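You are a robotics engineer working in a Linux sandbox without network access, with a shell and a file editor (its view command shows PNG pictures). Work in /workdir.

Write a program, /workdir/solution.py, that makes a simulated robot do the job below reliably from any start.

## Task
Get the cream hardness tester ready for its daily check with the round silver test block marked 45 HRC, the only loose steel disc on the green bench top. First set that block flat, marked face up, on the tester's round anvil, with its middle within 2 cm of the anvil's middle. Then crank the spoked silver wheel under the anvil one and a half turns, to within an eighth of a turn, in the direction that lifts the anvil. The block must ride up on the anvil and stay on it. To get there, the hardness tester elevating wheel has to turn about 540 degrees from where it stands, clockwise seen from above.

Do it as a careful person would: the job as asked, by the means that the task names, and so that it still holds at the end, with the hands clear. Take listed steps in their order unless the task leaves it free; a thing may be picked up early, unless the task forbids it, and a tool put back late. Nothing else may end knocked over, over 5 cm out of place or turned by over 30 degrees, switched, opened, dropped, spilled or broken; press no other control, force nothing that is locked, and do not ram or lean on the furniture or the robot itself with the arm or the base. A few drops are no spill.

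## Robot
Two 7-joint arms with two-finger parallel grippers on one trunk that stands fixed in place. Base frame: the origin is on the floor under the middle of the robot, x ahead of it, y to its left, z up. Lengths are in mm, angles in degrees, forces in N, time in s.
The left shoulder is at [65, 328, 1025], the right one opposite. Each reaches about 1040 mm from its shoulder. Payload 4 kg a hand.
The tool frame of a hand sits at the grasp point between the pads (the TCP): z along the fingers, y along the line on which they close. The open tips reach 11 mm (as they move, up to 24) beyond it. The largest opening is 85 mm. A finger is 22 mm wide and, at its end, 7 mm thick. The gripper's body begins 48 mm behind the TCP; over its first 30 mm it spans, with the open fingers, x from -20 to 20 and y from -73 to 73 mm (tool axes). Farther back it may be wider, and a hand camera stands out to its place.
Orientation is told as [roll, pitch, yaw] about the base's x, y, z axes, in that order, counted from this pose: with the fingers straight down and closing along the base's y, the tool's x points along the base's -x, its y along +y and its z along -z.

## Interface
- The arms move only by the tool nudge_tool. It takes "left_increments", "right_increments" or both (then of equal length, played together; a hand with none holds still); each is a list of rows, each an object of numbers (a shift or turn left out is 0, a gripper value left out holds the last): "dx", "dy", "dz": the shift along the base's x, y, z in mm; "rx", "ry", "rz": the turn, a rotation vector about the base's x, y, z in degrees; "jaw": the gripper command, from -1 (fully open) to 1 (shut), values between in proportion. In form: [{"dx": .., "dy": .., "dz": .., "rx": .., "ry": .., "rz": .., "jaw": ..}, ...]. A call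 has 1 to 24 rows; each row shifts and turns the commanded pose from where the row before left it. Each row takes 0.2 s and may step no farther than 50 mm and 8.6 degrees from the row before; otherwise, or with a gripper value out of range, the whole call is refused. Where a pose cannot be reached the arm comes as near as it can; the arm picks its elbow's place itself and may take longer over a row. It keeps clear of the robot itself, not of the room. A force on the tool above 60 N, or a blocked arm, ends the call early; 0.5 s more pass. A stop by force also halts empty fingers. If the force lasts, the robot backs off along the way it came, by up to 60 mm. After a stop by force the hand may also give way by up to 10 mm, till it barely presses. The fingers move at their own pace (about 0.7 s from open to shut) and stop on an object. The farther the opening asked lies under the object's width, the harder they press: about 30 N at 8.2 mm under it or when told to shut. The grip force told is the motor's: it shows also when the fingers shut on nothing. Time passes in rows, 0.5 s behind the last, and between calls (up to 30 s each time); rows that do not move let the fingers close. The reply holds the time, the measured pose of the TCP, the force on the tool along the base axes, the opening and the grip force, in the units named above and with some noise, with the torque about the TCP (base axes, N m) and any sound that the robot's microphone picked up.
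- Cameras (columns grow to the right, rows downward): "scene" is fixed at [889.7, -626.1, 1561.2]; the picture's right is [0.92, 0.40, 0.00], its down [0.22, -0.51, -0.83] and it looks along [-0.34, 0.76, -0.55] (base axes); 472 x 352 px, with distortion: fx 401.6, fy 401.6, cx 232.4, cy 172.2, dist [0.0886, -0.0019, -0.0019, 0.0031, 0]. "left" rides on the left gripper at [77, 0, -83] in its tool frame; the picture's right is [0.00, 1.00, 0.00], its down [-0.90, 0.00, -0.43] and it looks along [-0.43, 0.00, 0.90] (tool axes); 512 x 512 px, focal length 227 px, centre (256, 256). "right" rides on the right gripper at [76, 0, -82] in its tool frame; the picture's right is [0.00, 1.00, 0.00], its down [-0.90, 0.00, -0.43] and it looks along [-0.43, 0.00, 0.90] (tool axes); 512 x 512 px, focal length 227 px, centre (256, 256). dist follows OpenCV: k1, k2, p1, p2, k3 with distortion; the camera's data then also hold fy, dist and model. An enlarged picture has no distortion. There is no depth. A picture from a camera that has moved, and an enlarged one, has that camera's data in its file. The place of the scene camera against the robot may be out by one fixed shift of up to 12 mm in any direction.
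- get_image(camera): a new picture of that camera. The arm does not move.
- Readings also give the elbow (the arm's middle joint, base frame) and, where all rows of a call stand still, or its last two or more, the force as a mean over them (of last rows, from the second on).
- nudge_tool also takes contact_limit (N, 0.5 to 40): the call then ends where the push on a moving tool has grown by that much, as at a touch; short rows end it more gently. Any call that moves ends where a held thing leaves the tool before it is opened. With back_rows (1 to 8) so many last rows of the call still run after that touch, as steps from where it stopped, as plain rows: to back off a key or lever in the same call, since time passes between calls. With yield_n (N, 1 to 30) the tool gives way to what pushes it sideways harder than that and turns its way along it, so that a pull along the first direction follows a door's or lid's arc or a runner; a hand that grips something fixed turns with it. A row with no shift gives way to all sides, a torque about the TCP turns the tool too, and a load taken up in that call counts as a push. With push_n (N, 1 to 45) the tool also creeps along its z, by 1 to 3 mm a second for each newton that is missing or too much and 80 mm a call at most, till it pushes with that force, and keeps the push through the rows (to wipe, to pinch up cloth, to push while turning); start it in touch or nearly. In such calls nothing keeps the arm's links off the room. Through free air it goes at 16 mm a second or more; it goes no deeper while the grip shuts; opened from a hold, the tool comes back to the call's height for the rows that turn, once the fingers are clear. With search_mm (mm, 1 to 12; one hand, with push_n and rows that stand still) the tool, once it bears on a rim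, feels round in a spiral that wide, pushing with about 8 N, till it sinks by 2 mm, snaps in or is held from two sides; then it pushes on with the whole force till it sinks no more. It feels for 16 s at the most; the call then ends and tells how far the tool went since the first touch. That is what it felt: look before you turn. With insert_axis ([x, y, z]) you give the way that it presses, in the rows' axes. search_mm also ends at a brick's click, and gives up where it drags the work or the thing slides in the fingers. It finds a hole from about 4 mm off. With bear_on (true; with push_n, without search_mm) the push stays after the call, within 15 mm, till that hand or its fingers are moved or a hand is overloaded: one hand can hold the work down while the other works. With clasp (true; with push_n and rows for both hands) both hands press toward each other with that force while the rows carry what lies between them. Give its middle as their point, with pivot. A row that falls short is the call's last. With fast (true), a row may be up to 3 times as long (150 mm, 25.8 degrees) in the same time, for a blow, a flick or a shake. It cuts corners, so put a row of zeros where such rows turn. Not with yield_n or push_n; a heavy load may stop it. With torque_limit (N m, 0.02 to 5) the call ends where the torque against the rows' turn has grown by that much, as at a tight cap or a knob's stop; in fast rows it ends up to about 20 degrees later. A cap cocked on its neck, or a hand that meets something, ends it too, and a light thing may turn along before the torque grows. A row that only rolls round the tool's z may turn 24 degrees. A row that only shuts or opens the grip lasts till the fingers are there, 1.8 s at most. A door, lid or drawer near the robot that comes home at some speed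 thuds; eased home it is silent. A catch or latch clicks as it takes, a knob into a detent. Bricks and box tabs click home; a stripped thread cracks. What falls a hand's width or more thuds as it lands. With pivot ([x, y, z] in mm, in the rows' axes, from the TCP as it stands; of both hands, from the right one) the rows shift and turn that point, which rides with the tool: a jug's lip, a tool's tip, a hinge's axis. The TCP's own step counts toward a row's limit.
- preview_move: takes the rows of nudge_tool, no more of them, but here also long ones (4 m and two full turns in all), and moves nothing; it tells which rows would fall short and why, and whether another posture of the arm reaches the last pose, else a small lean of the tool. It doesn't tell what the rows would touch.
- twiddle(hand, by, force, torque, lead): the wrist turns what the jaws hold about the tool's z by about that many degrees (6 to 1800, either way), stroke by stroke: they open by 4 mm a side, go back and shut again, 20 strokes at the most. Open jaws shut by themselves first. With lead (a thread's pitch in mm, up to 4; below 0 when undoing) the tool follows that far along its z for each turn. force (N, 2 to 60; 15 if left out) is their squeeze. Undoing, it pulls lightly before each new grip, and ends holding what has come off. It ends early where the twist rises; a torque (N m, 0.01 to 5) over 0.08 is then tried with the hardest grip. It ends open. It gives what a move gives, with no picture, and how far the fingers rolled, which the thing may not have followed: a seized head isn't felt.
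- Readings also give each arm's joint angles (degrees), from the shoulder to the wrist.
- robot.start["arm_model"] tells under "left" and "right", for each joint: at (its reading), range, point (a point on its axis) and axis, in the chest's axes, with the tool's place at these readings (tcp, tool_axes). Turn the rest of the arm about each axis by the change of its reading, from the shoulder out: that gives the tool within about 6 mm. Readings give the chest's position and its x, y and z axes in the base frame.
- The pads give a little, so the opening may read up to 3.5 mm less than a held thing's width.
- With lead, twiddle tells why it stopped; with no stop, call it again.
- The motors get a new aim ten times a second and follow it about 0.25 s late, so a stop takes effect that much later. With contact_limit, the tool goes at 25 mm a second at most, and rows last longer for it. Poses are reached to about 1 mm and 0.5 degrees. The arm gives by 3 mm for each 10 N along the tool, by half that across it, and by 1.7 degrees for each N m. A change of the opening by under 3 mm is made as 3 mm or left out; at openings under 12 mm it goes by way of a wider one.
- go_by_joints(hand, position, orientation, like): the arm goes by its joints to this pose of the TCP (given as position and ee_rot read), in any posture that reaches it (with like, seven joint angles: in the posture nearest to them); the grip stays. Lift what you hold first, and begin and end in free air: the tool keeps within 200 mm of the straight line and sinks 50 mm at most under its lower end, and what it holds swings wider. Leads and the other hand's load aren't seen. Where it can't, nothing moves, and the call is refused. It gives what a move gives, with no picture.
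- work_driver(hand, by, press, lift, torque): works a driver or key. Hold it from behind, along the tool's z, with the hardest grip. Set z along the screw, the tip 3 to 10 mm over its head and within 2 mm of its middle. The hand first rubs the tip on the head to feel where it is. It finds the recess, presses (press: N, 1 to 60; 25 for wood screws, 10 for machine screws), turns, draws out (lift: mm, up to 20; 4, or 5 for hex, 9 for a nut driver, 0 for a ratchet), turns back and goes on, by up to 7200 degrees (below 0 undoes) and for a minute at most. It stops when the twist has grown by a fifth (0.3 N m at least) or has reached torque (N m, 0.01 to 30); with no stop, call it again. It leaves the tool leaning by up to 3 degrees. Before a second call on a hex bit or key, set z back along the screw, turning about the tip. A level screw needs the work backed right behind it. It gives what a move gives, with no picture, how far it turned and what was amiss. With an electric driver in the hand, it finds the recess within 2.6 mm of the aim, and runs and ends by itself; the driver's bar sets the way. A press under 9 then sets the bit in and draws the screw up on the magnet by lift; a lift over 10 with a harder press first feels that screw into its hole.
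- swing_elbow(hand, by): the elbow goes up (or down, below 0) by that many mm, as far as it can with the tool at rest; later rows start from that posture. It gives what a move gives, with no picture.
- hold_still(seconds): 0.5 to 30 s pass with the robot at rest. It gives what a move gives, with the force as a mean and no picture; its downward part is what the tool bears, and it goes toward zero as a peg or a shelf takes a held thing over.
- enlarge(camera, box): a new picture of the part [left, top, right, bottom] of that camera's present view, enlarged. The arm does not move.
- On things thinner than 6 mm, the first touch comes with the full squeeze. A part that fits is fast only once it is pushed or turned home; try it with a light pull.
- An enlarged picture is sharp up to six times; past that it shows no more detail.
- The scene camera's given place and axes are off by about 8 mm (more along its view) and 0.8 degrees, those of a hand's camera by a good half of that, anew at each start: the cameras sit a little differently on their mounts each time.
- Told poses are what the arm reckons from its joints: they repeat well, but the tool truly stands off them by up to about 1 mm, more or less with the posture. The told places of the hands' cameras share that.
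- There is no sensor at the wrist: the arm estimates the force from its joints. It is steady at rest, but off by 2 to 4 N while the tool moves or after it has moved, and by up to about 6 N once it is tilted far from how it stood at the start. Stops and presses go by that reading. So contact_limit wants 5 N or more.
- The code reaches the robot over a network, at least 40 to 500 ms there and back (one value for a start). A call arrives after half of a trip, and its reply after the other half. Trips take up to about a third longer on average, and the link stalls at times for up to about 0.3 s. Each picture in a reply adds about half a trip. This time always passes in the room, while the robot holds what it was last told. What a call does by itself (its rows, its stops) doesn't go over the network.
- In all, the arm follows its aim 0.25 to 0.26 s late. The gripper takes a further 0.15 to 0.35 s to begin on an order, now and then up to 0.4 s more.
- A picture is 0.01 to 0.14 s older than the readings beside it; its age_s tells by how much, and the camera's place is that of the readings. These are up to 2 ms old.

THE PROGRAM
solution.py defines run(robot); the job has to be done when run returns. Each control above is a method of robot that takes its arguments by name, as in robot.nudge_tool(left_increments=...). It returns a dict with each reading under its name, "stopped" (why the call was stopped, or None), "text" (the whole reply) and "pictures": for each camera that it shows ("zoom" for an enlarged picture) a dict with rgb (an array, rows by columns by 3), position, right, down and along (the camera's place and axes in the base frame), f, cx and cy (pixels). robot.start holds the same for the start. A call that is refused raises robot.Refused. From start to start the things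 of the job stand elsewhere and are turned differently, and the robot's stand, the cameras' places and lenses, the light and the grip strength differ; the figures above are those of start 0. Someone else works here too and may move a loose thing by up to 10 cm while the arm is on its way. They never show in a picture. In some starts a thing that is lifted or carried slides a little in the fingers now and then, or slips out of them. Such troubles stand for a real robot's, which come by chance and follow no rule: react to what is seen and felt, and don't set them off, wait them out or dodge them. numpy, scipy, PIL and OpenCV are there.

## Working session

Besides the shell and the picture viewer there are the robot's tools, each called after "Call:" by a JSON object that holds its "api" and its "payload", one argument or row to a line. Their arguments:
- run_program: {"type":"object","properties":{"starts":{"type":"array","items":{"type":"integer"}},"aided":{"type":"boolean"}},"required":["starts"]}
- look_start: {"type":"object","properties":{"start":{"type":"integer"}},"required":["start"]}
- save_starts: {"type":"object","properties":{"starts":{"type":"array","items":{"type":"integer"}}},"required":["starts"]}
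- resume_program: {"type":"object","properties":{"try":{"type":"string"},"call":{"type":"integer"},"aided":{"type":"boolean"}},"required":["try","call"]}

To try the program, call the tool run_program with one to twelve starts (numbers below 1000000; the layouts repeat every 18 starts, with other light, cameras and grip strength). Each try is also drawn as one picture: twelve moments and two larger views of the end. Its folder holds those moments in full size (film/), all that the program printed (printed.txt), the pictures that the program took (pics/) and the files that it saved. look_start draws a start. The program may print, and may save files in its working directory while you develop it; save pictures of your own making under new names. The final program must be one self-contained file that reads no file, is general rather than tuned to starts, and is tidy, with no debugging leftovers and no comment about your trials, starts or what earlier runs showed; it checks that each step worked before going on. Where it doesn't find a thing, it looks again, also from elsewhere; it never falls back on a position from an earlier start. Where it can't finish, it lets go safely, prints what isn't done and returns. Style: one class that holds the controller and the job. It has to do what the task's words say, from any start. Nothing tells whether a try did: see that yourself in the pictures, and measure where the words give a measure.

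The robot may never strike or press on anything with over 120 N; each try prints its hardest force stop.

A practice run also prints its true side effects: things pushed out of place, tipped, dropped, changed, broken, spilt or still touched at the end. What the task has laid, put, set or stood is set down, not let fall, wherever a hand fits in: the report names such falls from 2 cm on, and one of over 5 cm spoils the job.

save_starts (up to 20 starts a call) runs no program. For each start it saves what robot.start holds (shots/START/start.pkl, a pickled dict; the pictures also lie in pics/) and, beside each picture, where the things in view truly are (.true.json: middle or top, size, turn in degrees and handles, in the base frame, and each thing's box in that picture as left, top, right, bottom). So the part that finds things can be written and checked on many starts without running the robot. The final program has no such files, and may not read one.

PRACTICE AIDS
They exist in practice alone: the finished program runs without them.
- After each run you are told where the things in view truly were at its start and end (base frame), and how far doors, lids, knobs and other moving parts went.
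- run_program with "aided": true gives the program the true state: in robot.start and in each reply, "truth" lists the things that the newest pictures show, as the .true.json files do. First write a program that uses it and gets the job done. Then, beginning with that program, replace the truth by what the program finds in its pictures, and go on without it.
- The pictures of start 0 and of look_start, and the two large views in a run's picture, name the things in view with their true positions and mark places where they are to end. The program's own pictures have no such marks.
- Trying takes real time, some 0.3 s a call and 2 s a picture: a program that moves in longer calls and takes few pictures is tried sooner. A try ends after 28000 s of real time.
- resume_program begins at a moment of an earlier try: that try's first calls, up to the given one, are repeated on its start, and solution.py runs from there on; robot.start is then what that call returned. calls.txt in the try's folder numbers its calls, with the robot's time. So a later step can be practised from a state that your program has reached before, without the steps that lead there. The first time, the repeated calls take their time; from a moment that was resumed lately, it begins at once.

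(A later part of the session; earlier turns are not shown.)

```bash
cd /workdir && cp final.py solution.py && wc -l solution.py && cat solution.py | sed -n 1,360p
```

```text
667 solution.py
"""Readies a hardness tester: sets the test block on the anvil, then cranks the anvil up.

The left hand does the work. The right hand is parked where its camera sees the bench and the wheel.
Lengths are in mm and angles in degrees, in the robot's base frame. A heading is the level direction in
which the fingers point; a bearing is a place on the wheel, clockwise from its front as seen from above.
"""
from itertools import product

import cv2
import numpy as np
from scipy.ndimage import distance_transform_edt, map_coordinates
from scipy.optimize import least_squares
from scipy.spatial.transform import Rotation

UP = np.array([0.0, 0.0, 1.0])
LEVEL = np.array([1.0, 1.0, 0.0])

# Round parts as (radius, height) profiles. The tester's heights count from the top of its anvil.
BLOCK = [(26, 0), (28, 2), (28, 34), (26, 36)]
ANVIL = [(60.5, 0), (61.7, -1.2), (61.7, -17.8), (60.5, -19)]
RIM = [(98, -108.5), (106.1, -111.9), (109.5, -120), (106.1, -128.1), (98, -131.5)]
HANDLE = [(7.5, -102), (12, -50)]
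POST = [(17.6, -85), (17.6, -30)]
INDENTER = [(5, 65), (5, 110)]
HOLDER = [(21.8, 122), (21.8, 160)]
BLOCK_HEIGHT = 36
RIM_RADIUS, RIM_HEIGHT = 98, -120
BENCH_HEIGHT, ANVIL_RISE = -260, 10.5
FOOT_FRONT, FOOT_HALF_WIDTH = 113, 103

# The robot.
SHOULDER_FROM_CHEST = np.array([65.0, 328.0, 0.0])
WRIST_TO_TCP, WRIST_NEAREST, WRIST_FARTHEST = 310, 270, 720
OPEN, AJAR, SHUT = -1.0, 0.05, 1.0
ELBOW_LEAN, ELBOW_LEAN_AT_RIM = 58, 102

# Close views of the tester, as heading, tilt, roll, distance and height; three good ones are needed.
TESTER_VIEWS = [(0, 75, 90, 180, 60), (-22, 82, 0, 240, 20), (20, 82, 0, 240, 20),
                (-5, 65, 0, 230, 80), (10, 75, 60, 230, 40)]

# The block is held with the fingers nearly level, so that the hand fits under the tester's head.
GRASP_TILT, GRASP_HEIGHT, PLACE_HEADING = 68, 22, -6
BENCH_STOPS, ANVIL_STOPS = [(110, 100), (75, 20)], [(170, 30), (75, 5)]
CLEAR_OF_WHEEL, CLEAR_OF_INDENTER = 190, 42
CENTRED, NEAR_ENOUGH = 10, 15
ATTEMPTS, MISSES = 25, 8

# The wheel is turned in strokes, with the rim pinched from above and below.
TURN, TURN_TOLERANCE, STROKES = 540, 10, 25
FIRST_BEARING, MIDDLE_BEARING, LAST_BEARING = -15, 10, 45
RIM_TILT, RIM_STANDOFF = 63, 70


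class TesterJob:
    """Controller, vision and job. A step that cannot be done raises RuntimeError."""

    def __init__(self, robot):
        self.robot = robot
        self.state = dict(robot.start)
        self.mount = {"left": np.zeros(6), "right": np.zeros(6)}
        self.anvil = None

    # ---------------------------------------------------------------- geometry

    @staticmethod
    def ahead(heading):
        return np.array([np.cos(np.radians(heading)), np.sin(np.radians(heading)), 0.0])

    def outward(self, bearing):
        return -self.ahead(-bearing)

    def aim(self, heading, tilt, roll=0):
        """Tool axes for fingers tilted from straight down toward a heading, camera on top at roll 0."""
        turn = Rotation.from_euler("ZYZ", [heading, 180 - tilt, 180 + roll], degrees=True)
        return turn.as_matrix()

    @staticmethod
    def tool_pose(readings, hand):
        turn = Rotation.from_euler("xyz", readings[f"{hand}_ee_rot"], degrees=True)
        return np.array(readings[f"{hand}_position"], float), turn.as_matrix() * [-1, 1, -1]

    @property
    def shoulder(self):
        return self.state["chest position"] + SHOULDER_FROM_CHEST

    def shoulder_to_wrist(self, position, axes):
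        return position - WRIST_TO_TCP * axes[:, 2] - self.shoulder

    def in_reach(self, position, axes):
        return WRIST_NEAREST < np.linalg.norm(self.shoulder_to_wrist(position, axes)) < WRIST_FARTHEST

    # ------------------------------------------------------------------ motion

    @property
    def position(self):
        return self.tool_pose(self.state, "left")[0]

    @property
    def axes(self):
        return self.tool_pose(self.state, "left")[1]

    def send(self, rows, **options):
        """Plays rows on the left hand; tells whether all of them ran."""
        for first in range(0, len(rows), 24):
            reply = self.robot.nudge_tool(left_increments=rows[first:first + 24], **options)
            self.state.update(reply)
            if reply["stopped"]:
                return False
        return True

    def follow(self, poses, step=48, **options):
        """Eases the left hand through (position, axes) poses; tells whether it got to the last."""
        position, axes, rows = self.position, self.axes, []
        for next_position, next_axes in poses:
            shift = next_position - position
            turn = Rotation.from_matrix(next_axes @ axes.T).as_rotvec(degrees=True)
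            count = int(np.pi / 2 * max(np.linalg.norm(shift) / step, np.linalg.norm(turn) / 8)) + 1
            for share in -np.diff(np.cos(np.linspace(0, np.pi, count + 1))) / 2:
                rows.append(dict(zip(("dx", "dy", "dz", "rx", "ry", "rz"), (share * np.r_[shift, turn]).tolist())))
            position, axes = next_position, next_axes
        return self.send(rows, **options) and np.linalg.norm(self.position - position) < 8

    def move(self, position, axes=None, **options):
        return self.follow([(position, self.axes if axes is None else axes)], **options)

    def travel(self, position, axes, lean=ELBOW_LEAN):
        """A move through free air, which has to arrive; then the elbow is given its lean, if any."""
        if not (self.move(position, axes) or self.move(position, axes, contact_limit=15)):
            raise RuntimeError("the left hand could not get where it had to go")
        if lean:
            self.set_elbow(lean)

    def swing(self, hand, position, axes, like):
        orientation = Rotation.from_matrix(axes * [-1, 1, -1]).as_euler("xyz", degrees=True)
        self.state.update(self.robot.go_by_joints(
            hand=hand, position=position, orientation=orientation.tolist(), like=like))
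        if np.linalg.norm(self.tool_pose(self.state, hand)[0] - position) > 20:
            raise RuntimeError(f"the {hand} arm did not get to its viewing place")

    def set_elbow(self, angle):
        """Leans the left elbow outward from upright, so that wrist and shoulder stay well bent."""
        line = self.shoulder_to_wrist(self.position, self.axes)
        line /= np.linalg.norm(line)
        offset = self.state["left_elbow"] - self.shoulder
        offset -= line * (offset @ line)
        rise = np.linalg.norm(offset) * np.cos(np.radians(angle)) * np.hypot(*line[:2]) - offset[2]
        if abs(rise) > 12:
            self.state.update(self.robot.swing_elbow(hand="left", by=float(rise)))

    def grip(self, jaw):
        self.send([{"jaw": jaw}])
        return self.state["left_finger_gap"]

    def holds_block(self):
        return 49 < self.state["left_finger_gap"] < 60 and self.state["left_grasp_force"] > 8

    def touch_down(self, depth, step):
        """Lowers the held block till it stands on something; tells whether it does."""
        rows = [{"dz": -step}] * int(np.ceil(depth / step))
        return not self.send(rows, contact_limit=6) and "left the tool" not in self.state["stopped"]

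    def let_go(self, jaw=OPEN):
        """Opens the hand and backs it away, after setting down a block that still hangs in it."""
        if self.holds_block():
            self.touch_down(self.position[2] - self.anvil[2] - BENCH_HEIGHT, 2)
        self.grip(jaw)
        self.move(self.position - 100 * self.axes[:, 2] * LEVEL + 4 * UP, step=25)

    # ---------------------------------------------------------------- pictures

    @staticmethod
    def remounted(view, error):
        """The view with its camera shifted and turned, in the camera's own axes."""
        turn = Rotation.from_rotvec(error[3:], degrees=True).as_matrix()
        return dict(view, position=view["position"] + view["axes"] @ error[:3], axes=view["axes"] @ turn)

    def look(self, hand, point=None, radius=None):
        """A new picture from a hand's camera; with a point, enlarged to that radius round it."""
        if point is None:
            picture = self.robot.get_image(camera=hand)["pictures"][hand]
        else:
            picture = self.robot.enlarge(camera=hand, box=self.box(hand, point, radius))["pictures"]["zoom"]
        tone = np.log(picture["rgb"].astype(np.float32) + 12)
        smooth = cv2.GaussianBlur(tone, (0, 0), 1.2)
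        gx, gy = cv2.Sobel(smooth, -1, 1, 0) / 8, cv2.Sobel(smooth, -1, 0, 1) / 8
        view = {
            "position": np.array(picture["position"], float),
            "axes": np.column_stack([picture["right"], picture["down"], picture["along"]]),
            "f": picture["f"],
            "centre": np.array([picture["cx"], picture["cy"]]) - 0.5,
            "tone": cv2.GaussianBlur(tone, (0, 0), 0.7),
            "tensor": np.stack([(gx * gx).mean(-1), (gx * gy).mean(-1), (gy * gy).mean(-1)], -1),
        }
        return self.remounted(view, self.mount[hand])

    def box(self, hand, point, radius):
        """The square of a hand camera's present picture that shows a ball round the point."""
        start_position, start_axes = self.tool_pose(self.robot.start, hand)
        position, axes = self.tool_pose(self.state, hand)
        camera = self.robot.start["pictures"][hand]
        ray = start_axes @ axes.T @ (point - position) + start_position - camera["position"]
        depth = max(ray @ camera["along"], 1.0)
        size = camera["rgb"].shape[0]
        half = np.clip(camera["f"] * radius / depth, size / 12, size / 2)
        u = np.clip(camera["cx"] + camera["f"] * (ray @ camera["right"]) / depth, half, size - half)
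        v = np.clip(camera["cy"] + camera["f"] * (ray @ camera["down"]) / depth, half, size - half)
        return [int(round(edge)) for edge in (u - half, v - half, u + half, v + half)]

    @staticmethod
    def project(view, points):
        rays = (points - view["position"]) @ view["axes"]
        return view["centre"] + view["f"] * rays[..., :2] / np.maximum(rays[..., 2:], 1.0)

    @staticmethod
    def level_grid(corner, size, step):
        xs, ys = np.meshgrid(np.arange(0, size[0], step), np.arange(0, size[1], step), indexing="ij")
        return corner + np.stack([xs, ys, np.zeros_like(xs)], -1)

    def from_above(self, view, grid):
        """The picture laid onto a level grid, and the cells that it shows."""
        pixels = self.project(view, grid).astype(np.float32)
        shown = ((pixels > 1) & (pixels < np.array(view["tone"].shape[1::-1]) - 2)).all(-1)
        return cv2.remap(view["tone"], pixels, None, cv2.INTER_LINEAR, borderMode=cv2.BORDER_REPLICATE), shown

    def circles(self, view, grid, radii):
        """For each cell of a level grid, how well edges run round it at these radii (1 at best)."""
        image, shown = self.from_above(view, grid)
        gx, gy = cv2.Sobel(image, -1, 0, 1) / 8, cv2.Sobel(image, -1, 1, 0) / 8
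        weight = shown / ((gx * gx + gy * gy).sum(-1) + 0.0012)
        radii = np.array(radii) / (grid[1, 0, 0] - grid[0, 0, 0])
        reach = int(radii.max()) + 3
        x, y = np.mgrid[-reach:reach + 1, -reach:reach + 1]
        ring = sum(np.exp(-0.5 * ((np.hypot(x, y) - radius) / 0.8) ** 2) for radius in radii)
        double = 2 * np.arctan2(y, x)
        parts = (gx * gx - gy * gy, np.cos(double)), (2 * gx * gy, np.sin(double))
        return sum(cv2.filter2D(part.sum(-1) * weight, -1, ring * wave / ring.sum(), borderType=cv2.BORDER_CONSTANT)
                   for part, wave in parts)

    def like_colour(self, view, grid, sample):
        """The cells of a level grid that have the colour which prevails in the sample cells."""
        image, shown = self.from_above(view, grid)
        hue = cv2.GaussianBlur(image[..., [1]] - image[..., [0, 2]], (0, 0), 1.0)
        if not (sample & shown).any():
            return np.zeros_like(shown)
        return shown & (np.linalg.norm(hue - np.median(hue[sample & shown], 0), axis=-1) < 0.13)

    # ------------------------------------------------------------- edge models
    # A model is a pair of arrays: points from a thing's origin, and the edge's direction at each.

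    @staticmethod
    def ring(radius, height, count):
        angles = np.linspace(0, 2 * np.pi, count, endpoint=False)
        spokes = np.stack([np.cos(angles), np.sin(angles), np.zeros(count)], -1)
        return radius * spokes + height * UP, np.cross(UP, spokes)

    def outline(self, view, origin, profile, count):
        """The silhouette of an upright round part."""
        points = np.concatenate([self.ring(radius, height, 96)[0] for radius, height in profile])
        pixels = self.project(view, origin + points)
        first = cv2.convexHull(pixels.astype(np.float32), returnPoints=False)[:, 0]
        second = np.roll(first, -1)
        lengths = np.linalg.norm(pixels[second] - pixels[first], axis=1)
        ends = np.cumsum(lengths)
        along = (np.arange(count) + 0.5) / count * ends[-1]
        side = np.searchsorted(ends, along)
        chords = points[second[side]] - points[first[side]]
        samples = points[second[side]] - chords * ((ends[side] - along) / lengths[side])[:, None]
        return samples, chords / np.linalg.norm(chords, axis=1, keepdims=True)

    @staticmethod
    def flanks(view, origin, profile, count):
        """The left and right edges of a slender upright part."""
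        across = np.cross(UP, view["position"] - origin)
        across /= np.linalg.norm(across)
        radii, heights = np.linspace(*profile, count).T
        points = np.outer(np.r_[radii, -radii], across) + np.outer(np.r_[heights, heights], UP)
        return points, np.tile(UP, (2 * count, 1))

    @staticmethod
    def joined(*models):
        return tuple(np.concatenate(part) for part in zip(*models))

    def tester_model(self, view, origin):
        shafts = [self.flanks(view, origin, profile, 8) for profile in (POST, INDENTER, HOLDER)]
        return self.joined(self.outline(view, origin, ANVIL, 70), self.outline(view, origin, RIM, 100), *shafts)

    def block_model(self, view, origin):
        return self.joined(self.outline(view, origin, BLOCK, 60), self.ring(*BLOCK[-1], 48))

    def wheel_model(self, view, origin, bearing):
        """The three spokes, and the handle that stands at the end of the one at this bearing."""
        foot = RIM_RADIUS * self.outward(bearing)
        points, directions = self.flanks(view, origin + foot, HANDLE, 20)
        parts = [(points + foot, directions)]
        for spoke in map(self.outward, bearing + np.array([0, 120, 240])):
            middle = np.outer(np.linspace(32, 80, 10), spoke) + RIM_HEIGHT * UP
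            across = np.cross(spoke, view["position"] - origin - middle[5])
            across /= np.linalg.norm(across)
            parts += [(middle + offset * across, np.tile(spoke, (10, 1))) for offset in (-7, 7)]
        return self.joined(*parts)

    def normals(self, view, points, directions):
        along = self.project(view, points + directions) - self.project(view, points)
        return along[:, ::-1] * [1, -1] / (np.linalg.norm(along, axis=1, keepdims=True) + 1e-9)

    @staticmethod
    def energy_across(tensor, normals):
        nx, ny = normals[..., 0], normals[..., 1]
        return tensor[..., 0] * nx * nx + 2 * tensor[..., 1] * nx * ny + tensor[..., 2] * ny * ny

    def match(self, view, model, origins):
        """For each origin, the share of the model's edges that the picture bears out."""
        points, directions = model
        normals = self.normals(view, origins.mean(0) + points, directions)
        pixels = np.rint(self.project(view, origins[:, None] + points)).astype(int)
        inside = np.clip(pixels, 0, np.array(view["tensor"].shape[1::-1]) - 1)
        tensor = view["tensor"][inside[..., 1], inside[..., 0]]
        total = tensor[..., 0] + tensor[..., 2]
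        strength = np.maximum(4 * self.energy_across(tensor, normals) - 3 * total, 0) / (total + 0.00015)
        return (strength * (inside == pixels).all(-1)).mean(1)

    def locate(self, views, make_model, guess, span, step):
        """The place within a span of the guess where a model fits the views best, and its score."""
        for span, step in (np.array(span), step), (np.minimum(span, 1.5 * step), step / 3):
            offsets = np.meshgrid(*[np.arange(-reach, reach + 0.01, step) for reach in span])
            origins = guess + np.stack(offsets, -1).reshape(-1, 3)
            scores = np.mean([self.match(view, make_model(view, guess), origins) for view in views], 0)
            guess = origins[scores.argmax()]
        return guess, scores.max()

    def trace(self, view, origin):
        """Points of the tester's model, with the pixel and normal of the sharpest edge near each."""
        points, directions = self.tester_model(view, origin)
        pixels, normals = self.project(view, origin + points), self.normals(view, origin + points, directions)
        reach = 2.5 * view["f"] / np.linalg.norm(origin - view["position"])
        across = np.arange(-reach, reach, 0.25)
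        lines = pixels[:, None] + across[:, None] * normals[:, None]
        bands = np.array([lines + shift * normals[:, None, ::-1] * [1, -1] for shift in range(-2, 3)])
        tensor = [map_coordinates(view["tensor"][..., k], [bands[..., 1], bands[..., 0]], order=1) for k in range(3)]
        energy = self.energy_across(np.stack(tensor, -1).mean(0), normals[:, None])
        best = energy.argmax(1)
        found = (best > 0) & (best < len(across) - 1) & (energy.max(1) > 6e-5)
        return points[found], lines[np.arange(len(best)), best][found], normals[found]

    # -------------------------------------------------------------- the tester

    def take_posts(self):
        self.swing("right", [560, -380, 1240], self.aim(45, 55), like=[127, -77, 22, 83, 77, 103, -3])
        self.swing("left", [500, 100, 1200], self.aim(-10, 60), like=[-26, 38, -117, 111, 93, 87, -90])

    def find_tester(self):
        """Finds the anvil roughly, as a disc with the wheel's rim below it."""
        floor = self.level_grid(np.array([500.0, -500.0, 0.0]), (800, 1100), 3)
        heights = np.arange(980, 1240, 8)
        for heading in (-10, 20, -35):
            self.travel(self.position, self.aim(heading, 60))
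            scores = np.zeros((len(heights),) + floor.shape[:2])
            for view in (self.look("left"), self.look("right")):
                for layer, height in zip(scores, heights):
                    for drop, radii in (0, [61]), (RIM_HEIGHT, [RIM_RADIUS - 7, RIM_RADIUS + 12]):
```

```bash
cd /workdir && sed -n 361,720p final.py
```

```text
                        layer += cv2.dilate(self.circles(view, floor + (height + drop) * UP, radii), None) / 2
            if scores.max() > 0.7:
                layers, rows, columns = np.nonzero(scores > 0.88 * scores.max())
                return np.median(floor[rows, columns] + np.outer(heights[layers], UP), 0)
        raise RuntimeError("the tester's anvil was not found")

    def fit_tester(self, views, traces, guess):
        """The anvil's place and the camera's mounting error that agree best with the traced edges."""
        def misfit(unknown):
            gaps = [unknown[3:6] / 3, unknown[6:] / 0.3]
            for view, (points, pixels, normals) in zip(views, traces):
                expected = self.project(self.remounted(view, unknown[3:]), unknown[:3] + points)
                pixel_size = np.linalg.norm(guess - view["position"]) / view["f"]
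                gaps.append(((expected - pixels) * normals).sum(1) * pixel_size)
            return np.concatenate(gaps)

        fit = least_squares(misfit, np.r_[guess, np.zeros(6)], loss="soft_l1", f_scale=0.5).x
        return fit[:3], fit[3:]

    def measure_tester(self, guess):
        """Measures the anvil's place, and how both cameras sit on their mounts, from close views."""
        views, traces = [], []
        for heading, tilt, roll, distance, height in TESTER_VIEWS:
            self.travel(guess - distance * self.ahead(heading) + height * UP, self.aim(heading, tilt, roll))
            view = self.look("left", guess - 10 * UP, 170)
            origin, score = self.locate([view], self.tester_model, guess, (26, 26, 26), 2)
            if score > 0.35:
                views.append(view)
                traces.append(self.trace(view, origin))
            if len(views) == 3:
                break
        else:
            raise RuntimeError("the anvil could not be measured from close by")
        anvil, mount = self.fit_tester(views, traces, guess)
        traces = [self.trace(self.remounted(view, mount), anvil) for view in views]
        self.anvil, self.mount["left"] = self.fit_tester(views, traces, anvil)

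        view = self.look("right", self.anvil - 40 * UP, 170)
        seen, score = self.locate([view], self.tester_model, self.anvil, (20, 20, 20), 2)
        if score > 0.25:
            self.mount["right"][:3] = (self.anvil - seen) @ view["axes"]

    # --------------------------------------------------------------- the block

    def marked_face_up(self, views, block):
        """Whether one of the views shows fine dark print on the block's top."""
        grid = self.level_grid(block + [-28, -28, BLOCK_HEIGHT], (56, 56), 0.4)
        face = np.linalg.norm((grid - block) * LEVEL, axis=-1) < 22
        for view in views:
            tone = self.from_above(view, grid)[0].mean(-1)
            ink = cv2.morphologyEx(tone, cv2.MORPH_BLACKHAT, np.ones((9, 9), np.uint8))
            if (ink[face] > 0.2).mean() > 0.008:
                return True
        return False

    def block_on_anvil(self, top):
        """The middle of the block's underside if it stands on the anvil, and the views that tell."""
        views = [self.look(hand, top + 15 * UP, 110) for hand in ("left", "right")]
        block, score = self.locate(views, self.block_model, top, (63, 63, 0), 1.5)
        return (block if score > 0.5 else None), views

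    def block_on_bench(self, veer):
        """The middle of the block's underside and a free way to take it by, if it is in sight."""
        grid = self.level_grid(self.anvil + [-450, -700, BENCH_HEIGHT + BLOCK_HEIGHT], (750, 1100), 2)
        x, y, _ = np.moveaxis(grid - self.anvil, -1, 0)
        from_tester = 2 * distance_transform_edt((x < -FOOT_FRONT) | (np.abs(y) > FOOT_HALF_WIDTH))
        bare, scores = [], []
        for view in (self.look("left"), self.look("right")):
            bare.append(self.like_colour(view, grid, (from_tester > 30) & (from_tester < 150)))
            contrast = cv2.blur(1.0 * bare[-1], (45, 45)) - cv2.blur(1.0 * bare[-1], (15, 15))
            scores.append(self.circles(view, grid, [27]) * (contrast > 0.15))
        scores = np.max(scores, 0)
        if scores.max() < 0.62:
            return None, None
        block = grid[np.unravel_index(scores.argmax(), scores.shape)] - BLOCK_HEIGHT * UP
        things = self.things_on_bench(np.any(bare, 0)) & (from_tester > 30)
        things &= np.linalg.norm((grid - block) * LEVEL, axis=-1) > 42
        room = np.minimum(from_tester, 2 * distance_transform_edt(~things))
        return block, self.free_way(block, room, grid[0, 0], veer)

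    @staticmethod
    def things_on_bench(bare):
        """The cells within the bench top's border that something covers."""
        square = np.ones((6, 6), np.uint8)
        patches = cv2.findContours(cv2.morphologyEx(bare.astype(np.uint8), cv2.MORPH_OPEN, square),
                                   cv2.RETR_EXTERNAL, cv2.CHAIN_APPROX_SIMPLE)[0]
        border = cv2.convexHull(max(patches, key=cv2.contourArea))
        bench = cv2.fillConvexPoly(np.zeros(bare.shape, np.uint8), border, 1)
        covered = ~bare & (distance_transform_edt(bench) > 12)
        return cv2.morphologyEx(covered.astype(np.uint8), cv2.MORPH_OPEN, square) > 0

    def free_way(self, block, room, corner, veer):
        """A way to the block, as heading and sidestep, on which the hand stays clear by a map of the free room.

        A block that stands close to something needs a sidestep: the inner finger then eases it away.
        """
        along = np.arange(20, -260, -10)
        half_width = np.interp(-along, [0, 45, 80, 130], [52, 75, 75, 55])
        toward = block - self.shoulder
        natural = np.degrees(np.arctan2(toward[1], toward[0])) + 7 + veer
        choices = []
        for way in product(natural + np.arange(-50, 71, 5), range(-30, 31, 5)):
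            heading, sidestep = way
            swept = np.concatenate([block + np.outer(along, self.ahead(heading))
                                    + np.outer(sidestep + share * half_width, self.ahead(heading + 90))
                                    for share in np.linspace(-1, 1, 7)])
            clearance = map_coordinates(room, (swept - corner)[:, :2].T / 2, order=1, mode="nearest").min()
            poses = self.grasp_pose(block, way, BENCH_STOPS[0]), self.grasp_pose(block, way)
            if clearance > 2 and all(self.in_reach(*pose) for pose in poses):
                choices.append((min(clearance, 25) - 0.2 * abs(heading - natural) - 1.5 * abs(sidestep), way))
        return max(choices)[1] if choices else None

    def go_to_lookout(self, side=0):
        """Takes the left hand to where it sees the anvil and the bench: 0 in front, -1 right, 1 left."""
        self.travel(self.anvil + [-330, -60 + 130 * side, 60], self.aim(-10 + 15 * side, 62))

    def grasp_pose(self, block, way, stop=(0, 0)):
        (heading, sidestep), (back, up) = way, stop
        offset = sidestep * self.ahead(heading + 90) - back * self.ahead(heading) + (GRASP_HEIGHT + up) * UP
        return block + offset, self.aim(heading, GRASP_TILT)

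    def grasp(self, block, way, stops):
        """Closes in on the block by (back, up) stops, with a fresh look at each, and takes it.

        Gives the way from the TCP to the middle of the block's underside, or None where it failed.
        """
        views = []
        for stop in stops:
            guard = {"contact_limit": 12} if views else {}
            if not self.move(*self.grasp_pose(block, way, stop), **guard):
                return None
            if not views:
                self.set_elbow(ELBOW_LEAN)
            views.append(self.look("left", block + 20 * UP, 100))
            block, score = self.locate(views[-1:], self.block_model, block, (18, 18, 0), 1)
            if score < 0.55:
                return None
        if not self.move(*self.grasp_pose(block, way), step=15, contact_limit=12):
            return None
        self.grip(SHUT)
        views.append(self.look("left", block + 20 * UP, 100))
        held, score = self.locate(views[-1:], self.block_model, block, (20, 20, 0), 1)
        if not self.holds_block() or score < 0.45 or np.linalg.norm((held - self.position) * LEVEL) > 8:
            return None
        if not self.marked_face_up(views, held):
            raise RuntimeError("the block's marked face is not on top")
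        return self.axes.T @ (held - self.position)

    def carry(self, hold):
        """Carries the block low to the tester's front, up, and down onto the near part of the anvil."""
        axes, forward = self.aim(PLACE_HEADING, GRASP_TILT), self.ahead(PLACE_HEADING)
        centre = self.anvil - axes @ hold
        lifted = self.position + 45 * UP
        path = [(lifted, self.axes)]
        depth = lifted[0] - (self.anvil[0] - CLEAR_OF_WHEEL + 10)
        if depth > 0:
            path.append((lifted - depth / self.axes[0, 2] * self.axes[:, 2] * LEVEL, self.axes))
        front = centre - CLEAR_OF_WHEEL * forward
        path.append((front * LEVEL + lifted[2] * UP, axes))
        over_wheel = [(front + 17 * UP, axes), (centre - CLEAR_OF_INDENTER * forward + 17 * UP, axes)]
        if self.follow(path, step=35) and self.holds_block() and self.follow(over_wheel):
            return self.holds_block() and self.touch_down(28, 1.5)
        if self.holds_block() and self.position[2] > self.anvil[2] + RIM_HEIGHT:
            self.move(front * LEVEL + self.position[2] * UP, contact_limit=15)
        return False

    def centre_on_anvil(self, hold):
        """Moves the held block, which stands on the anvil, to its middle and sets it down."""
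        hover = (self.position[2] + 5) * UP
        middle = (self.anvil - self.axes @ hold) * LEVEL
        path = [(self.position * LEVEL + hover, self.axes), (middle + hover, self.axes)]
        if self.follow(path, contact_limit=20) and self.touch_down(14, 1):
            self.grip(OPEN)

    def set_block(self):
        """Fetches the block from wherever it is seen, till it is seen face up in the anvil's middle."""
        misses = 0
        for _ in range(ATTEMPTS):
            side = (0, 0, -1, 1)[misses % 4]
            self.go_to_lookout(side)
            block, views = self.block_on_anvil(self.anvil)
            on_anvil, hold = block is not None, None
            if on_anvil:
                near = np.linalg.norm(block - self.anvil) < (NEAR_ENOUGH if misses else CENTRED)
                if near and self.marked_face_up(views, block):
                    return
                way = PLACE_HEADING, 0
            else:
                block, way = self.block_on_bench(10 * side)
            if way is not None:
                hold = self.grasp(block, way, ANVIL_STOPS if on_anvil else BENCH_STOPS)
                if hold is not None and (on_anvil or self.carry(hold)):
                    self.centre_on_anvil(hold)
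                self.let_go()
                self.set_elbow(ELBOW_LEAN)
            misses = misses + 1 if hold is None else 0
            if misses == MISSES:
                raise RuntimeError("the block is not in sight" if block is None else "the hand cannot get at the block")
        raise RuntimeError("the block did not stay in the hand long enough")

    # --------------------------------------------------------------- the wheel

    def fit_wheel(self, bearings):
        """For each of these bearings of the handle, how well new pictures bear it out."""
        views = [self.look(hand, self.anvil - 100 * UP, 150) for hand in ("left", "right")]
        scores = [np.mean([self.match(view, self.wheel_model(view, self.anvil, bearing), self.anvil[None])
                           for view in views]) for bearing in bearings]
        return np.convolve(scores, np.ones(5) / 5, "same")

    def read_wheel(self, lowest, highest, expected=None):
        """The handle's bearing, between two bearings; a weak fit counts only where it is expected."""
        bearings = np.arange(lowest, highest)
        for further_back in (0, 60, 120):
            if further_back:
                self.travel(*self.rim_pose(MIDDLE_BEARING, RIM_STANDOFF + further_back), lean=None)
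            scores = self.fit_wheel(bearings)
            seen = bearings[scores.argmax()]
            if scores.max() > (0.25 if expected is None or abs(seen - expected) < 12 else 0.4):
                return seen
        raise RuntimeError("the wheel's spokes cannot be made out")

    def rim_pose(self, bearing, standoff=0):
        axes = self.aim(-bearing, RIM_TILT, 90)
        point = self.anvil + (RIM_RADIUS + standoff) * self.outward(bearing) + RIM_HEIGHT * UP
        return point - 8 * axes[:, 2], axes

    def rim_arc(self, first, last, standoff=0):
        bearings = np.linspace(first, last, int(abs(last - first) / 4) + 2)
        return [self.rim_pose(bearing, standoff) for bearing in bearings[1:]]

    @staticmethod
    def free_bearing(handle):
        """The first bearing at which the rim can be pinched clear of the spokes and the handle."""
        for bearing in range(FIRST_BEARING, LAST_BEARING):
            from_handle = abs((bearing - handle + 180) % 360 - 180)
            if from_handle >= 28 and abs(from_handle - 120) >= 20:
                return bearing

    def stroke(self, first, last):
        """Pinches the rim at one bearing and takes it round to another; gives where the hand let go."""
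        bearing = first
        self.set_elbow(ELBOW_LEAN_AT_RIM)
        if self.move(*self.rim_pose(first), step=15, contact_limit=12) and 15 < self.grip(SHUT) < 30:
            self.follow(self.rim_arc(first, last), contact_limit=25)
            offset = self.position - self.anvil
            bearing = np.degrees(np.arctan2(offset[1], -offset[0]))
        self.grip(AJAR)
        self.set_elbow(ELBOW_LEAN_AT_RIM)
        self.travel(*self.rim_pose(bearing, RIM_STANDOFF), lean=None)
        return bearing

    def crank(self):
        """Turns the wheel stroke by stroke, reading it after each; gives the angle it has turned by."""
        self.grip(AJAR)
        start = handle = self.read_wheel(-180, 180)
        bearing, idle = MIDDLE_BEARING, 0
        self.travel(*self.rim_pose(bearing, RIM_STANDOFF + 30), ELBOW_LEAN_AT_RIM)
        for _ in range(STROKES):
            remaining = start + TURN - handle
            if remaining < TURN_TOLERANCE:
                return handle - start
            first = self.free_bearing(handle)
            if not self.follow(self.rim_arc(bearing, first, RIM_STANDOFF)):
                self.travel(*self.rim_pose(first, RIM_STANDOFF), lean=None)
            bearing = self.stroke(first, min(first + remaining + 4, LAST_BEARING))
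            expected = handle + bearing - first
            seen = self.read_wheel(handle - 15, expected + 25, expected)
            idle = idle + 1 if seen - handle < 4 else 0
            if idle == 3:
                raise RuntimeError(f"the wheel does not turn on after {seen - start:.0f} degrees")
            handle = seen
        raise RuntimeError(f"the wheel turned by only {handle - start:.0f} degrees")

    # ----------------------------------------------------------------- the job

    def check_block(self):
        """Makes sure that the block has ridden up on the anvil; gives its distance from the middle."""
        top = self.anvil + ANVIL_RISE * UP
        for side in (0, -1, 1):
            self.go_to_lookout(side)
            block, views = self.block_on_anvil(top)
            if block is not None and np.linalg.norm(block - top) < 20 and self.marked_face_up(views, block):
                return np.linalg.norm(block - top)
        raise RuntimeError("the block is not seen face up in the middle of the raised anvil")

    def run(self):
        steps = ["setting the block on the anvil", "cranking the wheel", "the last check of the block"]
        jaw = OPEN
        try:
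            self.take_posts()
            self.measure_tester(self.find_tester())
            self.set_block()
            steps, jaw = steps[1:], AJAR
            turned = self.crank()
            steps = steps[1:]
            self.travel(*self.rim_pose(MIDDLE_BEARING, RIM_STANDOFF + 60))
            self.grip(OPEN)
            distance = self.check_block()
            print(f"Done: the block stands {distance:.0f} mm from the anvil's middle, "
                  f"and the wheel has turned by {turned:.0f} degrees.")
        except (RuntimeError, self.robot.Refused) as trouble:
            self.let_go(jaw)
            print(f"Not done: {', '.join(steps)}. Reason: {trouble}.")


def run(robot):
    TesterJob(robot).run()
```

Call:
{"api": "run_program", "payload": {
  "starts": [100,101,102,103,104,105,106,107,108,109],
  "aided": false
}}

```text
start 100: the program ran to its end; ended at 335 s after 171 calls; force stops 0; side effects: none; picture: runs/016_start100/film.png
truly, at the start (base frame, mm): test block middle [750.0, -108.0, 868.0], turned -160.0 degrees; hardness tester anvil top [880.0, 150.0, 1110.0], turned -90.0 degrees; hardness tester elevating wheel middle [875.0, 150.0, 991.0], turned to -0.0 degrees (shut 0.0, open 720.0)
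truly, at the end (base frame, mm): test block middle [880.0, 150.0, 1139.0], turned -138.0 degrees; hardness tester anvil top [880.0, 150.0, 1121.0], turned -90.0 degrees; hardness tester elevating wheel middle [886.0, 149.0, 991.0], turned to 544.6 degrees (shut 0.0, open 720.0); hardness tester indenter middle [880.0, 150.0, 1199.0], slid to -0.0 (shut 0.0, open 4.0); hardness tester anvil middle [880.0, 150.0, 1087.0], slid to 10.6 (shut 0.0, open 14.0)
truly, parts that move: hardness tester elevating wheel turns from 0 (shut) to 720 (open) degrees: -0 at the start, -0 to 544.6 on the way, 544.6 at the end; hardness tester indenter slides from 0 (shut) to 4 (open) mm: -0 at the start, -0 to -0 on the way, -0 at the end; hardness tester anvil slides from 0 (shut) to 14 (open) mm: -0 at the start, -0 to 10.6 on the way, 10.6 at the end; hardness tester load lever turns from 0 (shut) to 70 (open) degrees: -0 at the start, -0 to -0 on the way, -0 at the end; testing bench blocks drawer slides from 0 (shut) to 360 (open) mm: 0 at the start, 0 to 0 on the way, 0 at the end; testing bench anvils drawer slides from 0 (shut) to 360 (open) mm: 0 at the start, 0 to 0 on the way, 0 at the end
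Done: the block stands 2 mm from the anvil's middle, and the wheel has turned by 544 degrees.

start 101: the program ran to its end; ended at 405 s after 235 calls; force stops 0; side effects: none; picture: runs/016_start101/film.png
truly, at the start (base frame, mm): test block middle [706.0, -204.0, 868.0], turned 40.0 degrees; hardness tester anvil top [880.0, 100.0, 1110.0], turned -90.0 degrees; hardness tester elevating wheel middle [874.0, 100.0, 991.0], turned to -0.0 degrees (shut 0.0, open 720.0)
truly, at the end (base frame, mm): test block middle [880.0, 100.0, 1139.0], turned 66.0 degrees; hardness tester anvil top [880.0, 100.0, 1121.0], turned -90.0 degrees; hardness tester elevating wheel middle [886.0, 99.0, 991.0], turned to 542.1 degrees (shut 0.0, open 720.0); hardness tester indenter middle [880.0, 100.0, 1199.0], slid to -0.0 (shut 0.0, open 4.0); hardness tester anvil middle [880.0, 100.0, 1087.0], slid to 10.5 (shut 0.0, open 14.0)
truly, parts that move: hardness tester elevating wheel turns from 0 (shut) to 720 (open) degrees: -0 at the start, -0 to 542.1 on the way, 542.1 at the end; hardness tester indenter slides from 0 (shut) to 4 (open) mm: -0 at the start, -0 to -0 on the way, -0 at the end; hardness tester anvil slides from 0 (shut) to 14 (open) mm: -0 at the start, -0 to 10.5 on the way, 10.5 at the end; hardness tester load lever turns from 0 (shut) to 70 (open) degrees: -0 at the start, -0 to -0 on the way, -0 at the end; testing bench blocks drawer slides from 0 (shut) to 360 (open) mm: 0 at the start, 0 to 0 on the way, 0 at the end; testing bench anvils drawer slides from 0 (shut) to 360 (open) mm: 0 at the start, 0 to 0 on the way, 0 at the end
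Done: the block stands 2 mm from the anvil's middle, and the wheel has turned by 541 degrees.

start 102: the program ran to its end; ended at 365 s after 175 calls; force stops 0; side effects: none; picture: runs/016_start102/film.png
truly, at the start (base frame, mm): test block middle [754.0, -124.0, 868.0], turned -88.0 degrees; hardness tester anvil top [880.0, 150.0, 1110.0], turned -90.0 degrees; hardness tester elevating wheel middle [875.0, 150.0, 991.0], turned to -0.0 degrees (shut 0.0, open 720.0)
truly, at the end (base frame, mm): test block middle [881.0, 149.0, 1139.0], turned -64.0 degrees; hardness tester anvil top [880.0, 150.0, 1121.0], turned -90.0 degrees; hardness tester elevating wheel middle [886.0, 149.0, 991.0], turned to 541.6 degrees (shut 0.0, open 720.0); hardness tester indenter middle [880.0, 150.0, 1199.0], slid to -0.0 (shut 0.0, open 4.0); hardness tester anvil middle [880.0, 150.0, 1087.0], slid to 10.5 (shut 0.0, open 14.0)
truly, parts that move: hardness tester elevating wheel turns from 0 (shut) to 720 (open) degrees: -0 at the start, -0 to 541.6 on the way, 541.6 at the end; hardness tester indenter slides from 0 (shut) to 4 (open) mm: -0 at the start, -0 to -0 on the way, -0 at the end; hardness tester anvil slides from 0 (shut) to 14 (open) mm: -0 at the start, -0 to 10.5 on the way, 10.5 at the end; hardness tester load lever turns from 0 (shut) to 70 (open) degrees: -0 at the start, -0 to -0 on the way, -0 at the end; testing bench blocks drawer slides from 0 (shut) to 360 (open) mm: 0 at the start, 0 to 0 on the way, 0 at the end; testing bench anvils drawer slides from 0 (shut) to 360 (open) mm: 0 at the start, 0 to 0 on the way, 0 at the end
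Done: the block stands 1 mm from the anvil's middle, and the wheel has turned by 541 degrees.

start 103: the program ran to its end; ended at 409 s after 226 calls; force stops 0; side effects: none; picture: runs/016_start103/film.png
truly, at the start (base frame, mm): test block middle [724.0, -103.0, 868.0], turned 146.0 degrees; hardness tester anvil top [880.0, 50.0, 1110.0], turned -90.0 degrees; hardness tester elevating wheel middle [874.0, 50.0, 991.0], turned to -0.0 degrees (shut 0.0, open 720.0)
truly, at the end (base frame, mm): test block middle [880.0, 51.0, 1139.0], turned -179.0 degrees; hardness tester anvil top [880.0, 50.0, 1121.0], turned -90.0 degrees; hardness tester elevating wheel middle [886.0, 49.0, 991.0], turned to 542.5 degrees (shut 0.0, open 720.0); hardness tester indenter middle [880.0, 50.0, 1199.0], slid to -0.0 (shut 0.0, open 4.0); hardness tester anvil middle [880.0, 50.0, 1087.0], slid to 10.5 (shut 0.0, open 14.0)
truly, parts that move: hardness tester elevating wheel turns from 0 (shut) to 720 (open) degrees: -0 at the start, -0 to 542.6 on the way, 542.5 at the end; hardness tester indenter slides from 0 (shut) to 4 (open) mm: -0 at the start, -0 to -0 on the way, -0 at the end; hardness tester anvil slides from 0 (shut) to 14 (open) mm: -0 at the start, -0 to 10.5 on the way, 10.5 at the end; hardness tester load lever turns from 0 (shut) to 70 (open) degrees: -0 at the start, -0 to -0 on the way, -0 at the end; testing bench blocks drawer slides from 0 (shut) to 360 (open) mm: 0 at the start, 0 to 0 on the way, 0 at the end; testing bench anvils drawer slides from 0 (shut) to 360 (open) mm: 0 at the start, 0 to 0 on the way, 0 at the end
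Done: the block stands 3 mm from the anvil's middle, and the wheel has turned by 543 degrees.

start 104: the program ran to its end; ended at 340 s after 188 calls; force stops 0; side effects: none; picture: runs/016_start104/film.png
truly, at the start (base frame, mm): test block middle [695.0, -70.0, 868.0], turned -144.0 degrees; hardness tester anvil top [880.0, 100.0, 1110.0], turned -90.0 degrees; hardness tester elevating wheel middle [874.0, 100.0, 991.0], turned to -0.0 degrees (shut 0.0, open 720.0)
truly, at the end (base frame, mm): test block middle [879.0, 102.0, 1139.0], turned -130.0 degrees; hardness tester anvil top [880.0, 100.0, 1121.0], turned -90.0 degrees; hardness tester elevating wheel middle [886.0, 99.0, 991.0], turned to 542.0 degrees (shut 0.0, open 720.0); hardness tester indenter middle [880.0, 100.0, 1199.0], slid to -0.0 (shut 0.0, open 4.0); hardness tester anvil middle [880.0, 100.0, 1087.0], slid to 10.5 (shut 0.0, open 14.0)
truly, parts that move: hardness tester elevating wheel turns from 0 (shut) to 720 (open) degrees: -0 at the start, -0 to 542 on the way, 542 at the end; hardness tester indenter slides from 0 (shut) to 4 (open) mm: -0 at the start, -0 to -0 on the way, -0 at the end; hardness tester anvil slides from 0 (shut) to 14 (open) mm: -0 at the start, -0 to 10.5 on the way, 10.5 at the end; testing bench blocks drawer slides from 0 (shut) to 360 (open) mm: 0 at the start, 0 to 0 on the way, 0 at the end; testing bench anvils drawer slides from 0 (shut) to 360 (open) mm: 0 at the start, 0 to 0 on the way, 0 at the end
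Done: the block stands 3 mm from the anvil's middle, and the wheel has turned by 542 degrees.

start 105: the program ran to its end; ended at 385 s after 176 calls; force stops 0; side effects: none; picture: runs/016_start105/film.png
truly, at the start (base frame, mm): test block middle [652.0, -29.0, 868.0], turned -150.0 degrees; hardness tester anvil top [830.0, 150.0, 1110.0], turned -90.0 degrees; hardness tester elevating wheel middle [824.0, 150.0, 991.0], turned to -0.0 degrees (shut 0.0, open 720.0)
truly, at the end (base frame, mm): test block middle [830.0, 150.0, 1139.0], turned -131.0 degrees; hardness tester anvil top [830.0, 150.0, 1121.0], turned -90.0 degrees; hardness tester elevating wheel middle [836.0, 150.0, 991.0], turned to 541.4 degrees (shut 0.0, open 720.0); hardness tester indenter middle [830.0, 150.0, 1199.0], slid to -0.0 (shut 0.0, open 4.0); hardness tester anvil middle [830.0, 150.0, 1087.0], slid to 10.5 (shut 0.0, open 14.0); ground die middle [766.0, -250.0, 868.0], turned -90.0 degrees
truly, parts that move: hardness tester elevating wheel turns from 0 (shut) to 720 (open) degrees: -0 at the start, -0 to 541.4 on the way, 541.4 at the end; hardness tester indenter slides from 0 (shut) to 4 (open) mm: -0 at the start, -0 to -0 on the way, -0 at the end; hardness tester anvil slides from 0 (shut) to 14 (open) mm: -0 at the start, -0 to 10.5 on the way, 10.5 at the end; hardness tester load lever turns from 0 (shut) to 70 (open) degrees: -0 at the start, -0 to -0 on the way, -0 at the end; testing bench blocks drawer slides from 0 (shut) to 360 (open) mm: 0 at the start, 0 to 0 on the way, 0 at the end; testing bench anvils drawer slides from 0 (shut) to 360 (open) mm: 0 at the start, 0 to 0 on the way, 0 at the end
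Done: the block stands 1 mm from the anvil's middle, and the wheel has turned by 543 degrees.

start 106: the program ran to its end; ended at 363 s after 175 calls; force stops 0; side effects: none; picture: runs/016_start106/film.png
truly, at the start (base frame, mm): test block middle [770.0, -60.0, 868.0], turned -123.0 degrees; hardness tester anvil top [930.0, 150.0, 1110.0], turned -90.0 degrees; hardness tester elevating wheel middle [925.0, 150.0, 991.0], turned to -0.0 degrees (shut 0.0, open 720.0)
truly, at the end (base frame, mm): test block middle [929.0, 149.0, 1139.0], turned -120.0 degrees; hardness tester anvil top [930.0, 150.0, 1121.0], turned -90.0 degrees; hardness tester elevating wheel middle [936.0, 149.0, 991.0], turned to 542.7 degrees (shut 0.0, open 720.0); hardness tester indenter middle [930.0, 150.0, 1199.0], slid to -0.0 (shut 0.0, open 4.0); hardness tester anvil middle [930.0, 150.0, 1087.0], slid to 10.6 (shut 0.0, open 14.0)
truly, parts that move: hardness tester elevating wheel turns from 0 (shut) to 720 (open) degrees: -0 at the start, -0 to 542.7 on the way, 542.7 at the end; hardness tester indenter slides from 0 (shut) to 4 (open) mm: -0 at the start, -0 to -0 on the way, -0 at the end; hardness tester anvil slides from 0 (shut) to 14 (open) mm: -0 at the start, -0 to 10.6 on the way, 10.6 at the end; hardness tester load lever turns from 0 (shut) to 70 (open) degrees: -0 at the start, -0 to -0 on the way, -0 at the end; testing bench blocks drawer slides from 0 (shut) to 360 (open) mm: 0 at the start, 0 to 0 on the way, 0 at the end; testing bench anvils drawer slides from 0 (shut) to 360 (open) mm: 0 at the start, 0 to 0 on the way, 0 at the end
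Done: the block stands 1 mm from the anvil's middle, and the wheel has turned by 542 degrees.

start 107: the program ran to its end; ended at 364 s after 202 calls; force stops 0; side effects: none; picture: runs/016_start107/film.png
truly, at the start (base frame, mm): test block middle [757.0, -128.0, 868.0], turned -123.0 degrees; hardness tester anvil top [930.0, 100.0, 1110.0], turned -90.0 degrees; hardness tester elevating wheel middle [924.0, 100.0, 991.0], turned to -0.0 degrees (shut 0.0, open 720.0)
truly, at the end (base frame, mm): test block middle [930.0, 100.0, 1139.0], turned -105.0 degrees; hardness tester anvil top [930.0, 100.0, 1121.0], turned -90.0 degrees; hardness tester elevating wheel middle [936.0, 100.0, 991.0], turned to 541.1 degrees (shut 0.0, open 720.0); hardness tester indenter middle [930.0, 100.0, 1199.0], slid to -0.0 (shut 0.0, open 4.0); hardness tester anvil middle [930.0, 100.0, 1087.0], slid to 10.5 (shut 0.0, open 14.0)
truly, parts that move: hardness tester elevating wheel turns from 0 (shut) to 720 (open) degrees: -0 at the start, -0 to 541.1 on the way, 541.1 at the end; hardness tester indenter slides from 0 (shut) to 4 (open) mm: -0 at the start, -0 to -0 on the way, -0 at the end; hardness tester anvil slides from 0 (shut) to 14 (open) mm: -0 at the start, -0 to 10.5 on the way, 10.5 at the end; hardness tester load lever turns from 0 (shut) to 70 (open) degrees: -0 at the start, -0 to -0 on the way, -0 at the end; testing bench blocks drawer slides from 0 (shut) to 360 (open) mm: 0 at the start, 0 to 0 on the way, 0 at the end; testing bench anvils drawer slides from 0 (shut) to 360 (open) mm: 0 at the start, 0 to 0 on the way, 0 at the end
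Done: the block stands 3 mm from the anvil's middle, and the wheel has turned by 541 degrees.

start 108: the program ran to its end; ended at 383 s after 172 calls; force stops 0; side effects: none; picture: runs/016_start108/film.png
truly, at the start (base frame, mm): test block middle [739.0, -117.0, 868.0], turned -43.0 degrees; hardness tester anvil top [880.0, 150.0, 1110.0], turned -90.0 degrees; hardness tester elevating wheel middle [874.0, 150.0, 991.0], turned to -0.0 degrees (shut 0.0, open 720.0)
truly, at the end (base frame, mm): test block middle [880.0, 151.0, 1139.0], turned -22.0 degrees; hardness tester anvil top [880.0, 150.0, 1121.0], turned -90.0 degrees; hardness tester elevating wheel middle [886.0, 150.0, 991.0], turned to 540.9 degrees (shut 0.0, open 720.0); hardness tester indenter middle [880.0, 150.0, 1199.0], slid to -0.0 (shut 0.0, open 4.0); hardness tester anvil middle [880.0, 150.0, 1087.0], slid to 10.5 (shut 0.0, open 14.0)
truly, parts that move: hardness tester elevating wheel turns from 0 (shut) to 720 (open) degrees: -0 at the start, -0 to 541 on the way, 540.9 at the end; hardness tester indenter slides from 0 (shut) to 4 (open) mm: -0 at the start, -0 to -0 on the way, -0 at the end; hardness tester anvil slides from 0 (shut) to 14 (open) mm: -0 at the start, -0 to 10.5 on the way, 10.5 at the end; hardness tester load lever turns from 0 (shut) to 70 (open) degrees: -0 at the start, -0 to -0 on the way, -0 at the end; testing bench blocks drawer slides from 0 (shut) to 360 (open) mm: 0 at the start, 0 to 0 on the way, 0 at the end; testing bench anvils drawer slides from 0 (shut) to 360 (open) mm: 0 at the start, 0 to 0 on the way, 0 at the end
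Done: the block stands 2 mm from the anvil's middle, and the wheel has turned by 542 degrees.

start 109: the program ran to its end; ended at 367 s after 208 calls; force stops 0; side effects: none; picture: runs/016_start109/film.png
truly, at the start (base frame, mm): test block middle [766.0, -53.0, 868.0], turned -163.0 degrees; hardness tester anvil top [880.0, 150.0, 1110.0], turned -90.0 degrees; hardness tester elevating wheel middle [875.0, 150.0, 991.0], turned to -0.0 degrees (shut 0.0, open 720.0)
truly, at the end (base frame, mm): test block middle [880.0, 151.0, 1139.0], turned -152.0 degrees; hardness tester anvil top [880.0, 150.0, 1121.0], turned -90.0 degrees; hardness tester elevating wheel middle [886.0, 150.0, 991.0], turned to 541.0 degrees (shut 0.0, open 720.0); hardness tester indenter middle [880.0, 150.0, 1199.0], slid to -0.0 (shut 0.0, open 4.0); hardness tester anvil middle [880.0, 150.0, 1087.0], slid to 10.5 (shut 0.0, open 14.0)
truly, parts that move: hardness tester elevating wheel turns from 0 (shut) to 720 (open) degrees: -0 at the start, -0 to 541 on the way, 541 at the end; hardness tester indenter slides from 0 (shut) to 4 (open) mm: -0 at the start, -0 to -0 on the way, -0 at the end; hardness tester anvil slides from 0 (shut) to 14 (open) mm: -0 at the start, -0 to 10.5 on the way, 10.5 at the end; hardness tester load lever turns from 0 (shut) to 70 (open) degrees: -0 at the start, -0 to -0 on the way, -0 at the end; testing bench blocks drawer slides from 0 (shut) to 360 (open) mm: 0 at the start, 0 to 0 on the way, 0 at the end; testing bench anvils drawer slides from 0 (shut) to 360 (open) mm: 0 at the start, 0 to 0 on the way, 0 at the end
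Done: the block stands 2 mm from the anvil's middle, and the wheel has turned by 541 degrees.
```

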